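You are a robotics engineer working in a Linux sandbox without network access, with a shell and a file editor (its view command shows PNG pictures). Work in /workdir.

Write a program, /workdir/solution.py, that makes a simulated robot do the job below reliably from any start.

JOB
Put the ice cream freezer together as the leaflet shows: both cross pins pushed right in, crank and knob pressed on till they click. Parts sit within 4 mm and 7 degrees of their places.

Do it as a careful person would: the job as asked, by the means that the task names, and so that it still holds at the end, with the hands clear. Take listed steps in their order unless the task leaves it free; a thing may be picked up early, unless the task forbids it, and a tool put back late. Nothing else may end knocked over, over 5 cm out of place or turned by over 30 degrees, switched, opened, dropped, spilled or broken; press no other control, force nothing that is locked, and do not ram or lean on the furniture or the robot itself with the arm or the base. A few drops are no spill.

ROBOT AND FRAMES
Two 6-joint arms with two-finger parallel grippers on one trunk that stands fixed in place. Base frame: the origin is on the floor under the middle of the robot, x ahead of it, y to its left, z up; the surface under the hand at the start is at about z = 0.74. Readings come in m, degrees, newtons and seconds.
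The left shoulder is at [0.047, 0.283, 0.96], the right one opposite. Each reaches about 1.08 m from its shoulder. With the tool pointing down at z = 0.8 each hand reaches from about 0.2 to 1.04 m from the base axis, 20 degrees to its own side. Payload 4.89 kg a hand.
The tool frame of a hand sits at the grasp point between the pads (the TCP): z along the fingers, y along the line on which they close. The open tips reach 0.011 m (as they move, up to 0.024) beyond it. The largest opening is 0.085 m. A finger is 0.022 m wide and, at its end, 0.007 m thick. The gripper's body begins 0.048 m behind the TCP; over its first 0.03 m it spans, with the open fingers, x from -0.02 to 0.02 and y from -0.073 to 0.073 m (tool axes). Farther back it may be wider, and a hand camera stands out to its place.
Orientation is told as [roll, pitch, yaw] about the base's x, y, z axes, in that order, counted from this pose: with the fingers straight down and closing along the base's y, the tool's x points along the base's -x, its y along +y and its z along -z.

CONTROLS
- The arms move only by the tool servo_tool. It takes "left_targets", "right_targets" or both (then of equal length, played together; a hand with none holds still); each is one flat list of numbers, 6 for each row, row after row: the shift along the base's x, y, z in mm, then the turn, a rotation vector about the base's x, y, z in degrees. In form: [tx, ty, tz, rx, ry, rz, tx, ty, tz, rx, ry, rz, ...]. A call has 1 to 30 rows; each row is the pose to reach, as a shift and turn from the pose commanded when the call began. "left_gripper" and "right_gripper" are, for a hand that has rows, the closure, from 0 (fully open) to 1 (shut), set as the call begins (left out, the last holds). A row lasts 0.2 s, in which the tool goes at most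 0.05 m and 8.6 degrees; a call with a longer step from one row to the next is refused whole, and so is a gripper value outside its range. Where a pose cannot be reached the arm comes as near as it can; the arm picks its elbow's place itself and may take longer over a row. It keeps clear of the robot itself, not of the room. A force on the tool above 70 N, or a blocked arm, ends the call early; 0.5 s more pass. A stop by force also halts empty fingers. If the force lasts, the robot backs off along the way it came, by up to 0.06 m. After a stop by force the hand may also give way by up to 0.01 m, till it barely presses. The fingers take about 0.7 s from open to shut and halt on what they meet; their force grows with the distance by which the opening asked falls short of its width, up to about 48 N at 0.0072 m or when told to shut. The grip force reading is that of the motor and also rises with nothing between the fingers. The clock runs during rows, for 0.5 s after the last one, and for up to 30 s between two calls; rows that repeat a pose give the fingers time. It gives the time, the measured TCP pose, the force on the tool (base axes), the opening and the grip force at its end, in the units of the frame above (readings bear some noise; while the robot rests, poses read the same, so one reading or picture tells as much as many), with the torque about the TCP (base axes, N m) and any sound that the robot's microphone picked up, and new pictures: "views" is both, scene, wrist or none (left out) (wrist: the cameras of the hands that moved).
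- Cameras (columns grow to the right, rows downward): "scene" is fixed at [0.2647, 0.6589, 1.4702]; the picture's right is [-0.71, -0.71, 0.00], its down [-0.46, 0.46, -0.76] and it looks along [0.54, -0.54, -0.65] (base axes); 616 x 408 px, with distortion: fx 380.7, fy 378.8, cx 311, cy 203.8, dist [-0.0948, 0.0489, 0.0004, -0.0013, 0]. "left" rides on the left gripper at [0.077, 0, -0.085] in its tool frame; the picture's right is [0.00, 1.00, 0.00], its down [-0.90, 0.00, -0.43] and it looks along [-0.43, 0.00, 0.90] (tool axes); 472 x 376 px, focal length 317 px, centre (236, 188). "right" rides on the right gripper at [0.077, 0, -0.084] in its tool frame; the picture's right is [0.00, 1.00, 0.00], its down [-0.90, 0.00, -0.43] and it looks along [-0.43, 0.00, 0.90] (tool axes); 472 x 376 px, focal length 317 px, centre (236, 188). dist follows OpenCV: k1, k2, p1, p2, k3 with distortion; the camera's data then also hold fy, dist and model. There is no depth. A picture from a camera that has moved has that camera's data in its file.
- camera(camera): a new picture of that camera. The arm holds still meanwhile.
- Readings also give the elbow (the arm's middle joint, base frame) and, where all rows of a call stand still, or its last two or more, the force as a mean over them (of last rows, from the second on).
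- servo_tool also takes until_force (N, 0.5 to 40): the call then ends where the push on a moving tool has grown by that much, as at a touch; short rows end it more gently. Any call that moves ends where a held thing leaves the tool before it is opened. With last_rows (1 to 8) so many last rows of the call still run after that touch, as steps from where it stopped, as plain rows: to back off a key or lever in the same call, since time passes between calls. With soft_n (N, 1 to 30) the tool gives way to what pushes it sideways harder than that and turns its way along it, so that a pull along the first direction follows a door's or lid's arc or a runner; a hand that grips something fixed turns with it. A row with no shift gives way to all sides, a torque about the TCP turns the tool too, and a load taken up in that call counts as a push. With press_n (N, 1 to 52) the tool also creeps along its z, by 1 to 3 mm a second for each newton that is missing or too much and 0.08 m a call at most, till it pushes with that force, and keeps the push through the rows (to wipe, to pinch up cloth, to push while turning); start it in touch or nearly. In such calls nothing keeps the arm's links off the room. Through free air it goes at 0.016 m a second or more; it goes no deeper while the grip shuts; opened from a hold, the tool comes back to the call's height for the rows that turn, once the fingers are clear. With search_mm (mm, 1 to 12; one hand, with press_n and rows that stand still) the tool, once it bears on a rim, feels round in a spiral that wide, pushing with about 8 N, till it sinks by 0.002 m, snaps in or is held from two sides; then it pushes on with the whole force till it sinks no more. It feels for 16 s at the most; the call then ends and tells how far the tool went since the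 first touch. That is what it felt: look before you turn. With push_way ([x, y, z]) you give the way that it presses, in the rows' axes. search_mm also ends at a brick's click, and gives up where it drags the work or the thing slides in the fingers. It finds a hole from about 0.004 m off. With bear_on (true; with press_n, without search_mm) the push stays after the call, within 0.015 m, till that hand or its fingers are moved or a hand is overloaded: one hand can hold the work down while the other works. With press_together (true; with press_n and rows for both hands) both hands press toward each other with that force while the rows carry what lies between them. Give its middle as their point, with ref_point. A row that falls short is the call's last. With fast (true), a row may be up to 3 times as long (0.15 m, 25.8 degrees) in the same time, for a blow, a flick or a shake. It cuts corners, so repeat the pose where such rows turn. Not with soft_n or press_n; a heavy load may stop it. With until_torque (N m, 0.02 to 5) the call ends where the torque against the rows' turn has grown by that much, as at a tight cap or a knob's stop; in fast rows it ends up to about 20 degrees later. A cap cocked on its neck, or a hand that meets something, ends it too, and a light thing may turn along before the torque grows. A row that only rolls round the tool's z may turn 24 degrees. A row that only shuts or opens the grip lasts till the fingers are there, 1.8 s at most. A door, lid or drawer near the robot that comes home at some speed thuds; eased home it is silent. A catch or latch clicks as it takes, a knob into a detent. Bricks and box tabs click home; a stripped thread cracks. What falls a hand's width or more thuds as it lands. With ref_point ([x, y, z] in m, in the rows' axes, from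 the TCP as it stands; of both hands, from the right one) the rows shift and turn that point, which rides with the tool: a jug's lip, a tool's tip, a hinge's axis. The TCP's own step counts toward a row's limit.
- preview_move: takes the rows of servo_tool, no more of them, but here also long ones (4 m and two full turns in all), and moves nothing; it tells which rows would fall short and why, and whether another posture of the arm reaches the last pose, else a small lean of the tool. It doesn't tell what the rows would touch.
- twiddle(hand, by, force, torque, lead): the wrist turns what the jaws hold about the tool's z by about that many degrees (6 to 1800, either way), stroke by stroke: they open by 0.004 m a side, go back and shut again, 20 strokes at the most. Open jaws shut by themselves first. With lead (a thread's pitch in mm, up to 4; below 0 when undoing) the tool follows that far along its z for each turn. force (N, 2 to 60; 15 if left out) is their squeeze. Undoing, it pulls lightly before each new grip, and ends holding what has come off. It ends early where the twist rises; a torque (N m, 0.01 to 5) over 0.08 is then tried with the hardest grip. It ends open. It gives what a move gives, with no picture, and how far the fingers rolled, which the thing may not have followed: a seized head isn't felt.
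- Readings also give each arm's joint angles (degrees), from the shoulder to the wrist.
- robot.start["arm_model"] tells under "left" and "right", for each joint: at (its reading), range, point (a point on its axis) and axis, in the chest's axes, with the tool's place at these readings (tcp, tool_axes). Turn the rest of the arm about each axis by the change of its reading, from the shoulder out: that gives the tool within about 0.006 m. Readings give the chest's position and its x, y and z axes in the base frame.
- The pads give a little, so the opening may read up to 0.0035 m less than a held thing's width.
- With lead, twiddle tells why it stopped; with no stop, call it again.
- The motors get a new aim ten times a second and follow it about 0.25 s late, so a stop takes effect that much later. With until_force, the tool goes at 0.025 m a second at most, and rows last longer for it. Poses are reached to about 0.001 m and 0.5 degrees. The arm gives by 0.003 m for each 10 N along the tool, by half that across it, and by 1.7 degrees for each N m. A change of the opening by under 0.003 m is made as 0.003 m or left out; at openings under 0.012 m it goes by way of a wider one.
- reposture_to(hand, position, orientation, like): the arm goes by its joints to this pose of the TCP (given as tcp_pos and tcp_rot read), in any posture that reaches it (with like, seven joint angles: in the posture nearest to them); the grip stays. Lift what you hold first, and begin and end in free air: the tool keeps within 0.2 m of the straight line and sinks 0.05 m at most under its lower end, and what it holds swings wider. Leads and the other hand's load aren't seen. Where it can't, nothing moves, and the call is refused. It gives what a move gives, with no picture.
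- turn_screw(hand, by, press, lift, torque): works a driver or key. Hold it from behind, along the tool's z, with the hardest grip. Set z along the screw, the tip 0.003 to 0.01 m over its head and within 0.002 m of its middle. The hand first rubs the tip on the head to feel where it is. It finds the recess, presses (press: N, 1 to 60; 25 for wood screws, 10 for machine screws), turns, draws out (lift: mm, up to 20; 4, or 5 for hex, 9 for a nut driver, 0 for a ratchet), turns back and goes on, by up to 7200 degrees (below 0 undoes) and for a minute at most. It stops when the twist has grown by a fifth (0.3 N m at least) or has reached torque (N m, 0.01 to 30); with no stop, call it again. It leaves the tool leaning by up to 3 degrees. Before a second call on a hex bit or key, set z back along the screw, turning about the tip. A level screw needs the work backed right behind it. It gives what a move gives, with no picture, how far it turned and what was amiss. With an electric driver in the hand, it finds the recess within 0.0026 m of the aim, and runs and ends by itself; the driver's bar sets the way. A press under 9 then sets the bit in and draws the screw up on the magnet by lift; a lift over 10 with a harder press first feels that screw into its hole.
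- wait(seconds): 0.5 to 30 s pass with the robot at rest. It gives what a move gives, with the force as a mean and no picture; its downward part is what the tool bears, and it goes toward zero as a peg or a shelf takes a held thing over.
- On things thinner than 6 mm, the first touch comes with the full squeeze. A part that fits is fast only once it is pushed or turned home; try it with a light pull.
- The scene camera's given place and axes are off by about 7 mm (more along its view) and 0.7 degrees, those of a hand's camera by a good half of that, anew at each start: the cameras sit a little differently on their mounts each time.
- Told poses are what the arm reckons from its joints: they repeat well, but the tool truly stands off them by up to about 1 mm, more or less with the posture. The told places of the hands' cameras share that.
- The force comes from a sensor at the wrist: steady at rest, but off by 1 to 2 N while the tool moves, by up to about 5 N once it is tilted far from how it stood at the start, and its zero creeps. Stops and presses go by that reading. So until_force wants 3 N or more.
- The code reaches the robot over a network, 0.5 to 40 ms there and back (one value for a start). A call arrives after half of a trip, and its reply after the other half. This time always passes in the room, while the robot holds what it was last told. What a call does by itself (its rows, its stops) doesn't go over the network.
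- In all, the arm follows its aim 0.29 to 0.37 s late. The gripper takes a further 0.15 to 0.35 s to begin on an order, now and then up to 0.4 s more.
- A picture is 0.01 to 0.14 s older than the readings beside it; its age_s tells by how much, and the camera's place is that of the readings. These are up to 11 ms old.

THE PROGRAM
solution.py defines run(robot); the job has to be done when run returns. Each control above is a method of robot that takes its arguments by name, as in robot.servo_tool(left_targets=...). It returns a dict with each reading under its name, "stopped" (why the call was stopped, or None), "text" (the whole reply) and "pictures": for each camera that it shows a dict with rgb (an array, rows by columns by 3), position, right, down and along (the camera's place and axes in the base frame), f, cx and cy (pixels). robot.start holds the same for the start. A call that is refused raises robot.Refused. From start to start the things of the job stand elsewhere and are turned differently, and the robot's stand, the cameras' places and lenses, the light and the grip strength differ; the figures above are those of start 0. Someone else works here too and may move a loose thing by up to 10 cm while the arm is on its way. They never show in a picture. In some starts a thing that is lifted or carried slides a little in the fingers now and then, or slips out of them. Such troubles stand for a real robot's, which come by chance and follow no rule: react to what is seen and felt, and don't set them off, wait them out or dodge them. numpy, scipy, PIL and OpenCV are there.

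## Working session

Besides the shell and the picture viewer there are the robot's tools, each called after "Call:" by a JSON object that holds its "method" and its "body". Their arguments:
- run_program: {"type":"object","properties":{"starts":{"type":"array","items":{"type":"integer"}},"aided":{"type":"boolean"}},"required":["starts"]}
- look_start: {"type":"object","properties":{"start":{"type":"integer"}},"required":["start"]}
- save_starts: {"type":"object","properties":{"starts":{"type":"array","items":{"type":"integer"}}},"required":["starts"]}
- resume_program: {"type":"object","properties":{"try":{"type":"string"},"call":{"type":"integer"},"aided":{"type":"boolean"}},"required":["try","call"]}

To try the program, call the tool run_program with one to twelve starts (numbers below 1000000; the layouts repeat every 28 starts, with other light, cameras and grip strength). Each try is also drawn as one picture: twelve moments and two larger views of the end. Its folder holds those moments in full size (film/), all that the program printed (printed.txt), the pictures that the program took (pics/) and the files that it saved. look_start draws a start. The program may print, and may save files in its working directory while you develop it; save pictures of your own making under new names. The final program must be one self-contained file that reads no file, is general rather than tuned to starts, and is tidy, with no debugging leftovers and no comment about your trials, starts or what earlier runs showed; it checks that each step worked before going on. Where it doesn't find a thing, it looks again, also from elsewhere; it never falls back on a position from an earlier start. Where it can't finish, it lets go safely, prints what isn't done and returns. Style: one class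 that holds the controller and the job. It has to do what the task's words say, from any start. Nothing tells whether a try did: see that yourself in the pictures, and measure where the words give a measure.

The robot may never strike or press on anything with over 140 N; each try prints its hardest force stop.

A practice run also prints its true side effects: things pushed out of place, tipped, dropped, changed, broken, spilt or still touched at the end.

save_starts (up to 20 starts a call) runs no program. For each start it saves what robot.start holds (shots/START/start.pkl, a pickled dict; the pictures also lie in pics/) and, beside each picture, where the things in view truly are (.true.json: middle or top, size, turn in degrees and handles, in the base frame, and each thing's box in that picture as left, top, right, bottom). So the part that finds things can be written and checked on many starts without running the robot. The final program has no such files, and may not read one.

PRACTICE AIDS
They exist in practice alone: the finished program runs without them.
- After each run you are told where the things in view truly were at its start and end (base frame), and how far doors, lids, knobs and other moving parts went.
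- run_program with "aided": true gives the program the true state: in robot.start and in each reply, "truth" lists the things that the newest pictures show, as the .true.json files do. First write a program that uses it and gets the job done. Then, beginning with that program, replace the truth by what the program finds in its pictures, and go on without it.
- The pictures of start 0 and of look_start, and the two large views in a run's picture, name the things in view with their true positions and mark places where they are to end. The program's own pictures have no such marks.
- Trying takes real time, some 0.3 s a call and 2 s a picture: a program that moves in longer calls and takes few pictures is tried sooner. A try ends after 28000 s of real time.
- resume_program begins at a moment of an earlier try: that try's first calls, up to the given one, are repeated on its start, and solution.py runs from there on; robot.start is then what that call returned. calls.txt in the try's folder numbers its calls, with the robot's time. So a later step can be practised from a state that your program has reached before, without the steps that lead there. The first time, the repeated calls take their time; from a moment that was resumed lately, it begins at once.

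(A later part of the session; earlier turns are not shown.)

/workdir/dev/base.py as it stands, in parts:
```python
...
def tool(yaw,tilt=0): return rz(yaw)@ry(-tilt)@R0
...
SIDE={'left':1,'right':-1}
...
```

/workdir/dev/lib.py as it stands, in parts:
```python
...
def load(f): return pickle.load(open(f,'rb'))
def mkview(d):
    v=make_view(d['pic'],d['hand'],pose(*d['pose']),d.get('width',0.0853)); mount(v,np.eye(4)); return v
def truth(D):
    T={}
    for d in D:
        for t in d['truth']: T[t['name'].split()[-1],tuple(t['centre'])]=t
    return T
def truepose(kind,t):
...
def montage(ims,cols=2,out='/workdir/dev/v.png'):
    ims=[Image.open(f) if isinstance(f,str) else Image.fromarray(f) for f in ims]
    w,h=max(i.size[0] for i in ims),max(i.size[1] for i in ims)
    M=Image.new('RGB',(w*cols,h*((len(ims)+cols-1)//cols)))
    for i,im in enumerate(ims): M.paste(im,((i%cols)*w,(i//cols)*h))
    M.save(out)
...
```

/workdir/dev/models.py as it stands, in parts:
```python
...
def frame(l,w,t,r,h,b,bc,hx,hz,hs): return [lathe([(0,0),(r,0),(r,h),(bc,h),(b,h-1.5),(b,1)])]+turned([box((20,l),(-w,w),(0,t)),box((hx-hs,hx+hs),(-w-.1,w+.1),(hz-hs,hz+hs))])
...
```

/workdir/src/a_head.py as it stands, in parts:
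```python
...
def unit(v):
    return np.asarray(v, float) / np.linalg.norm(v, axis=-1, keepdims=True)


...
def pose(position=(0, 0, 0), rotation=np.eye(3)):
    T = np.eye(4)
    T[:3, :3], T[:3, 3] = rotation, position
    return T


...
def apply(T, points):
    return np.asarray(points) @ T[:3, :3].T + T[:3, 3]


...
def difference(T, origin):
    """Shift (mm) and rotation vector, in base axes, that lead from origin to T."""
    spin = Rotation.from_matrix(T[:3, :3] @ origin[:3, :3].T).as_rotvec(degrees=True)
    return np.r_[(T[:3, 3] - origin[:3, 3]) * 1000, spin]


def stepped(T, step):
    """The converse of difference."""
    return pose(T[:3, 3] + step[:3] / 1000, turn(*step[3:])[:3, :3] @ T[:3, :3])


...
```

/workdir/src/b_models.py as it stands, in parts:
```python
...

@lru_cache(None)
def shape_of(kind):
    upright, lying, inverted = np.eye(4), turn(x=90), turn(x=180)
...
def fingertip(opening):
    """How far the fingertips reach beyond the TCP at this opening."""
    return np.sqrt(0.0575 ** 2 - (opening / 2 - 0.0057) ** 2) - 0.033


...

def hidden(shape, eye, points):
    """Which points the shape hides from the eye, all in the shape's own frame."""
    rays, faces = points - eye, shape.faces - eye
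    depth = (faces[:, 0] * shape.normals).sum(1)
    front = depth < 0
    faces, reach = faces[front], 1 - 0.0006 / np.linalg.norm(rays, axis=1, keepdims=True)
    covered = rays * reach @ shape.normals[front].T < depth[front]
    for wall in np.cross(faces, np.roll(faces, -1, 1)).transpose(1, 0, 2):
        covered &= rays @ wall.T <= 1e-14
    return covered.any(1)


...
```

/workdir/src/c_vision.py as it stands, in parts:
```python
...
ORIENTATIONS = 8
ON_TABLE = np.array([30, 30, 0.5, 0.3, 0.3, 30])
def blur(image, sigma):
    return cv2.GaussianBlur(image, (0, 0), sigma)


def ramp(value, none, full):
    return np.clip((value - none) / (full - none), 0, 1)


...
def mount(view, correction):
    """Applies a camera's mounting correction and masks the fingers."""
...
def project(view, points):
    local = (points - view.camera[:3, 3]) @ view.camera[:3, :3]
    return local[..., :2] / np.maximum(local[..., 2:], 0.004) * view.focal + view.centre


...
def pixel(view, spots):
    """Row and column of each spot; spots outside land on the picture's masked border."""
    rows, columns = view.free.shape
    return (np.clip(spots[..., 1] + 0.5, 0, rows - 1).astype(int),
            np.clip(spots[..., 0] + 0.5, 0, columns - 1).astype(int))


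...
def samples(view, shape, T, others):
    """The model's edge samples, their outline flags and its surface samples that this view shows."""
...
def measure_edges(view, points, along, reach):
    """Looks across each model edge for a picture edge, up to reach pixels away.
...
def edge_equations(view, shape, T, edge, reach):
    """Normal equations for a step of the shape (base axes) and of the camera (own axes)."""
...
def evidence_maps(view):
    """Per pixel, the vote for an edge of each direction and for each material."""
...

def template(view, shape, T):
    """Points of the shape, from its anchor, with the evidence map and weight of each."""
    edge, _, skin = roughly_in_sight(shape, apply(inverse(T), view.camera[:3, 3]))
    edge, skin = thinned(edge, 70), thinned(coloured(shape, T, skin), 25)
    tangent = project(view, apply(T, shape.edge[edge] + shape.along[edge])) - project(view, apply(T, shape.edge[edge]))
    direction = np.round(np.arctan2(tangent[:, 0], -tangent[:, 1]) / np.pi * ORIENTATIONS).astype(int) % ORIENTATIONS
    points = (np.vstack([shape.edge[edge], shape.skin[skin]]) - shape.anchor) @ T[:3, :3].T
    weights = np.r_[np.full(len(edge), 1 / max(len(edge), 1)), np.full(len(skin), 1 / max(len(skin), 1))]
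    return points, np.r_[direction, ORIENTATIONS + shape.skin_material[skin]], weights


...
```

View /workdir/dev/v.png

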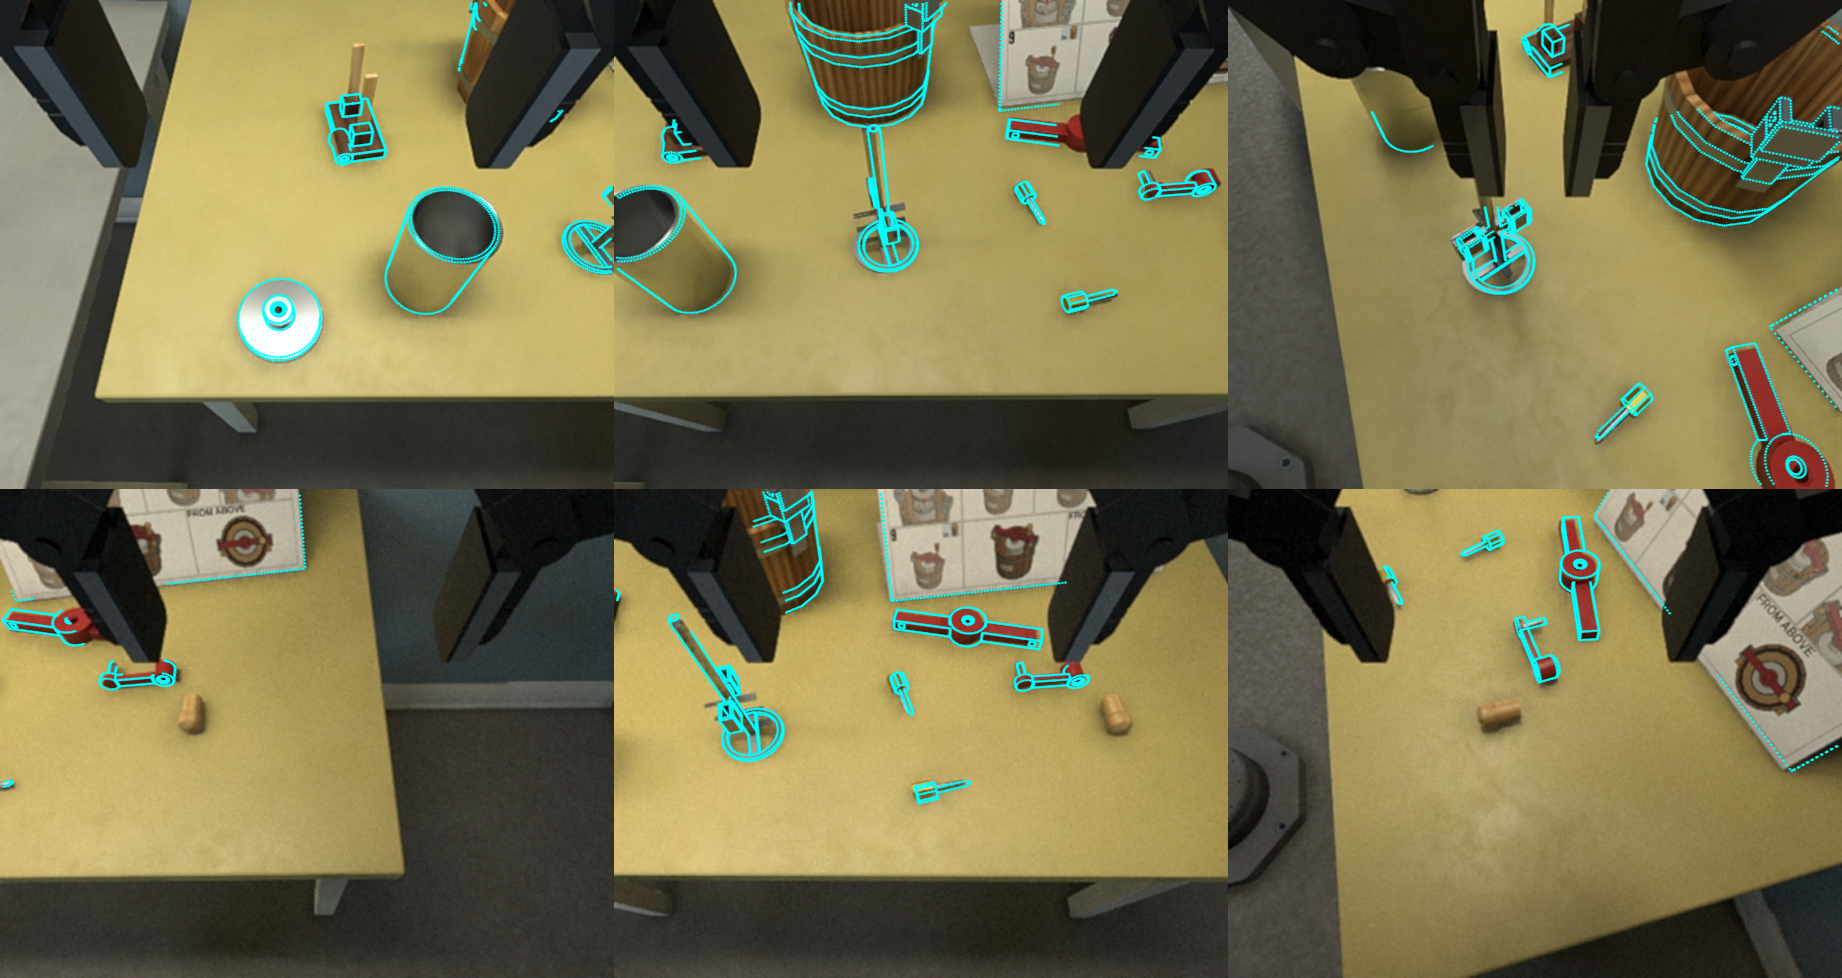

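```bash
cd /workdir/src; python3 - <<'E'
s=open('b_models.py').read()
a=s.index('@lru_cache(None)\ndef pads_shape'); b=s.index('def hidden(')
s=s[:a]+'''def pad_edges(opening):
    """The finger pads' edges that stand out against the table, in the tool frame."""
    inner, tip = 500 * opening + PADC[0], 1000 * fingertip(opening)
    lines = [((-11, inner, tip - 28), (-11, inner, tip - 5)), ((-7, inner, tip + PADC[1]), (7, inner, tip + PADC[1])),
             ((10, inner + 1.5, tip + PADC[2]), (10, inner + 5.5, tip + PADC[2]))]
    points = np.array([np.linspace(*line, 12) * [1, side, 1] for line in lines for side in (1, -1)]) / 1000
    return SimpleNamespace(edge=points.reshape(-1, 3), along=np.gradient(points, axis=1).reshape(-1, 3))


PADC = [0, 0, -1]


'''+s[b:]
open('b_models.py','w').write(s)
s=open('c_vision.py').read()
s=s.replace('''def template(view, shape, T):''','''def edge_channels(view, points, along):
    tangent = project(view, points + along) - project(view, points)
    return np.round(np.arctan2(tangent[:, 0], -tangent[:, 1]) / np.pi * ORIENTATIONS).astype(int) % ORIENTATIONS


def template(view, shape, T):''')
s=s.replace('''    tangent = project(view, apply(T, shape.edge[edge] + shape.along[edge])) - project(view, apply(T, shape.edge[edge]))
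    direction = np.round(np.arctan2(tangent[:, 0], -tangent[:, 1]) / np.pi * ORIENTATIONS).astype(int) % ORIENTATIONS
''','''    direction = edge_channels(view, apply(T, shape.edge[edge]), shape.along[edge] @ T[:3, :3].T)
''')
s+='''def rough_mounting(views):
    """The shift of a camera on its mount that best explains where it sees its own fingers."""
    shifts = np.array(list(product(np.arange(-10, 10.1, 0.7), np.arange(-10, 10.1, 0.7), range(-16, 17, 2)))) / 1000
    votes = np.zeros(len(shifts))
    for view in views:
        pads = pad_edges(view.opening)
        points, along = apply(view.tool, pads.edge[::2]), pads.along[::2] @ view.tool[:3, :3].T
        dark = blur(cv2.dilate(ramp(view.image[..., 0], 15, 11), np.ones((5, 5), np.uint8)), 1.5)
        spots = pixel(view, project(view, points - (shifts @ view.told[:3, :3].T)[:, None]))
        votes += (evidence_maps(view)[(edge_channels(view, points, along), *spots)] * dark[spots]).sum(1)
    return pose(shifts[votes.argmax()])


def calibrate(views, things, mounting, reaches, padw=1.0):
    """Refines one camera's mounting from its fingers and from things seen from several sides."""
    poses = [thing.pose for thing in things]
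    for reach in reaches:
        for view in views:
            mount(view, mounting)
        edges = [[samples(view, thing.shape, T, [other for other in things if other is not thing])[0]
                  for view in views] for thing, T in zip(things, poses)]
        for _ in range(3):
            stiffness = np.r_[np.full(3, 5.0), np.full(3, 0.4), np.tile(ON_TABLE, len(things))] ** -2
            matrix = np.diag(stiffness)
            vector = stiffness * np.concatenate([difference(np.eye(4), mounting)] + [
                difference(thing.pose, T) for thing, T in zip(things, poses)])
            for k, view in enumerate(views):
                view.camera = view.told @ mounting
                m, v = edge_equations(view, pad_edges(view.opening), view.tool, slice(None), reach)
                matrix[:6, :6] += m[6:, 6:] * padw
                vector[:6] += v[6:] * padw
                for i, (thing, T) in enumerate(zip(things, poses)):
                    if len(edges[i][k]):
                        m, v = edge_equations(view, thing.shape, T, edges[i][k], reach)
                        rows = np.r_[6 * i + 6:6 * i + 12, :6]
                        matrix[np.ix_(rows, rows)] += m
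                        vector[rows] += v
            steps = np.linalg.solve(matrix, vector).reshape(-1, 6)
            mounting = mounting @ stepped(np.eye(4), steps[0])
            poses = [stepped(T, step) for T, step in zip(poses, steps[1:])]
    return mounting


'''
open('c_vision.py','w').write(s)
E
cd /workdir/dev; cat > t2.py <<'E'
import lib
from lib import *
OT=ON_TABLE.copy(); out=[]
for s in map(int,sys.argv[1:]):
    D=load(f'../runs/014_start{s}/views.pkl'); V=[mkview(d) for d in D]; TR=truth(D)
    TH=[]
    for (k,_),t in TR.items():
        if k in('tub','can','lid','frame','dasher','pin'): TH.append(thing(k,truepose(k,t)[0]))
    for h in SIDE:
        W=[v for v in V if v.hand==h]; M0=rough_mounting(W); t0=time.time()
        lib.ON_TABLE[:]=[.4,.4,.2,.1,.1,.4]; M1=calibrate(W,TH,M0,(8,6,4,2.5,2.5),0)
        offs=[]
        for v in W:
            mount(v,M1); p=pad_edges(v.opening)
            n,l,o,st=measure_edges(v,apply(v.tool,p.edge),p.along@v.tool[:3,:3].T,8)
            offs.append(np.median((o*np.sign(n[:,0]*(np.abs(n[:,0])>.3)+n[:,1]*(np.abs(n[:,0])<=.3))).reshape(6,12),1))
        lib.ON_TABLE[:]=OT; M2=calibrate(W,TH,M0,(8,6,4,2.5,2.5),1)
        out.append((s,h,M0,M1,M2,np.array(offs)))
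        print(s,h,M0[:3,3]*1000,difference(M1,np.eye(4)).round(2),difference(M2,M1).round(2),f'{time.time()-t0:.1f}',flush=True)
pickle.dump(out,open(f'cal_{sys.argv[1]}.pkl','wb'))
E
export OMP_NUM_THREADS=1; python3 t2.py 0 1 2 3 4 5 > o1 & python3 t2.py 6 7 8 9 10 11 > o2; wait; cat o1 o2; python3 -c "
from lib import *
O=load('cal_0.pkl')+load('cal_6.pkl'); A=np.array([o[5] for o in O]); print(np.median(A,0),A.std(0))
d=np.array([difference(o[4],o[3]) for o in O]); print(d.mean(0),d.std(0))"
```

```text
0 left [ 0.5  1.2 14. ] [ 0.18  2.27 11.35  0.31 -0.38 -0.05] [ 1.22 -0.27  0.71  0.   -0.15  0.03] 2.5
0 right [-2.3 -2.3 -8. ] [-2.74 -1.46 -9.9  -0.03 -0.03  0.1 ] [ 0.44 -0.24  1.   -0.02 -0.04  0.05] 1.0
1 left [ 3.3 -2.3  0. ] [ 4.39 -0.78 -0.34  0.13 -0.44 -0.03] [-0.27 -0.95  0.3  -0.12  0.01 -0.08] 2.1
1 right [-2.3 -2.3  2. ] [-0.34 -2.08 -1.76 -0.17 -0.26  0.12] [-1.7  -0.4   1.69  0.07  0.25  0.03] 1.3
2 left [ 5.4  0.5 -4. ] [ 4.13  1.54 -7.74  0.15  0.26  0.14] [ 1.22 -0.38  0.89  0.02 -0.16  0.02] 1.3
2 right [-4.4  4.7 -4. ] [-2.45  5.72 -6.99  0.09 -0.5   0.09] [-1.18 -0.68  0.73 -0.04  0.17 -0.03] 1.3
3 left [ 0.5 -0.9 10. ] [-0.17 -1.32  7.18 -0.17  0.48 -0.6 ] [-0.65  0.76  1.71  0.12  0.09 -0.03] 1.5
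3 right [ 1.9 -0.9  2. ] [ 1.54 -1.88 -0.53  0.02  0.   -0.69] [ 0.28  1.14  0.04  0.12 -0.02  0.13] 1.2
4 left [ 4.7 -5.1  0. ] [ 4.98 -4.26 -1.27  0.15  0.08 -0.2 ] [-0.12 -0.5   0.66 -0.04  0.01  0.  ] 1.4
4 right [4.  1.2 0. ] [ 3.6   1.8  -2.26  0.26  0.16 -0.26] [ 0.29  0.25  1.12  0.06 -0.03  0.03] 1.0
5 left [-7.2  4.   4. ] [-6.68  5.36  2.72  0.1  -0.34 -0.3 ] [-0.56 -0.28  0.85 -0.    0.08 -0.  ] 1.3
5 right [ 0.5 -3.   0. ] [-0.02 -1.38 -1.33  0.08  0.16 -0.01] [-0.07 -0.88  0.98 -0.05  0.02  0.02] 1.0
6 left [ 2.6 -1.6  0. ] [ 2.69 -1.23 -3.72 -0.01 -0.14 -0.27] [-0.28 -0.4   1.46  0.01  0.04 -0.03] 2.2
6 right [-1.6  2.6 -6. ] [-2.73  4.3  -8.01  0.1   0.37 -0.39] [-0.61 -1.15  0.42 -0.1   0.11  0.02] 1.0
7 left [1.2 0.5 4. ] [1.66 1.13 0.5  0.24 0.12 0.02] [-0.55  0.01  1.29  0.01  0.06 -0.05] 1.3
7 right [4.7 2.6 0. ] [ 5.19  3.11 -3.22  0.4  -0.21 -0.01] [-0.31  0.53  0.76  0.12  0.03 -0.01] 1.5
8 left [-2.3 -0.2 -6. ] [-2.26 -0.16 -8.68 -0.26  0.22 -0.09] [-0.92 -0.11  0.96  0.01  0.12 -0.04] 1.5
8 right [-0.2 -3.  -4. ] [ 0.76 -1.64 -8.08  0.04 -0.43 -0.38] [-1.04 -1.36  1.32 -0.07  0.2   0.05] 1.0
9 left [-1.6  1.2  0. ] [-1.14  2.86 -2.33  0.11 -0.05  0.18] [-0.02 -1.1   1.12 -0.09 -0.02 -0.02] 1.3
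9 right [ 2.6  1.2 -4. ] [ 2.99  0.34 -7.08 -0.22 -0.17 -0.24] [ 0.74  0.35  0.99  0.06 -0.1   0.06] 1.1
10 left [-1.6  5.4  8. ] [-2.94  6.01  5.51  0.11  0.25  0.03] [ 0.94 -0.01  1.01  0.05 -0.13  0.03] 1.3
10 right [-2.3  3.3  2. ] [-3.39  5.33 -0.57  0.29  0.25 -0.46] [ 0.11 -1.02  1.3  -0.08  0.01  0.07] 0.9
11 left [-3. -3.  8.] [-4.12 -3.02  5.85 -0.18  0.33 -0.26] [ 0.59  0.08  1.41  0.02 -0.07  0.01] 1.3
11 right [-1.6 -5.1  6. ] [-1.13 -3.85  3.46  0.17  0.04 -0.09] [-0.55 -0.4   1.64 -0.02  0.11  0.12] 0.8
[[ 0.291 -0.242  0.834 -0.972  2.291  1.856]
 [ 0.802  0.166  0.962 -0.28   1.981  2.163]
 [ 0.787 -0.353  1.547 -1.017  1.864  1.999]
 [ 0.861 -0.098  0.592 -0.295  2.074  2.208]
 [ 1.313 -0.356  1.065 -1.417  2.406  3.028]] [[1.418 1.986 1.78  1.395 1.865 2.368]
 [1.322 1.474 1.308 1.244 1.763 1.606]
 [1.478 1.841 1.632 1.237 1.828 1.901]
 [1.526 1.472 1.471 1.161 1.157 1.116]
 [2.243 1.439 1.819 1.715 2.017 1.886]]
[-0.125 -0.292  1.014  0.002  0.025  0.016] [0.734 0.611 0.417 0.066 0.104 0.049]
```

```bash
cd /workdir/dev; sed -i 's/^PADC = .*/PADC = [0.15, -0.5, -2.0]/' ../src/b_models.py; cat > t3.py <<'E'
from lib import *
O={(o[0],o[1]):o[4] for o in load('cal_0.pkl')+load('cal_6.pkl')}
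ims=[]
for s in (8,3,6,5):
    D=load(f'../runs/014_start{s}/views.pkl'); V=[mkview(d) for d in D]; TR=truth(D)
    T=[truepose('tub',t)[0] for (k,_),t in TR.items() if k=='tub'][0]
    A,Z=np.meshgrid(np.arange(-150,-30,0.25),np.arange(135,0,-0.5)); r=(77.7+11.4*Z/135.2)*0.988
    P=apply(T,np.dstack([r*cos(A),r*sin(A),Z])/1000); best=[]
    for v in V:
        mount(v,O[s,v.hand]); c=apply(T,[0,-0.083,0.07]); 
        best.append((v.free[pixel(v,project(v,P))].mean()*(unit(v.camera[:3,3]-c)@-T[:3,1]),v))
    v=max(best,key=lambda b:b[0])[1]; ims.append(cv2.remap(v.rgb,project(v,P).astype(np.float32),None,cv2.INTER_CUBIC).clip(0,255).astype(np.uint8))
for f in ('007_start3/dasherlow_-15_60','007_start3/dasherlow_-60_60','007_start3/dasher_0_5','007_start3/paddle_10_70'):
    ims.append(np.asarray(Image.open(f'../runs/{f}.png'))[::-1,::-1])
montage(ims,4)
E
python3 t3.py; ls ../runs/010_start1/*.png ../runs/009_start1/*.png | xargs -n1 basename | tr '\n' ' '
```

```text
asm_-150_3.png asm_-60_15.png asm_0_20.png can_over.png dasher_over.png film.png asm_0_55.png asm_30_70.png film.png frame_over.png lid_over.png paddle_in0.png paddle_in1.png paddle_out0.png paddle_out1.png paddle_over0.png paddle_over1.png 
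```

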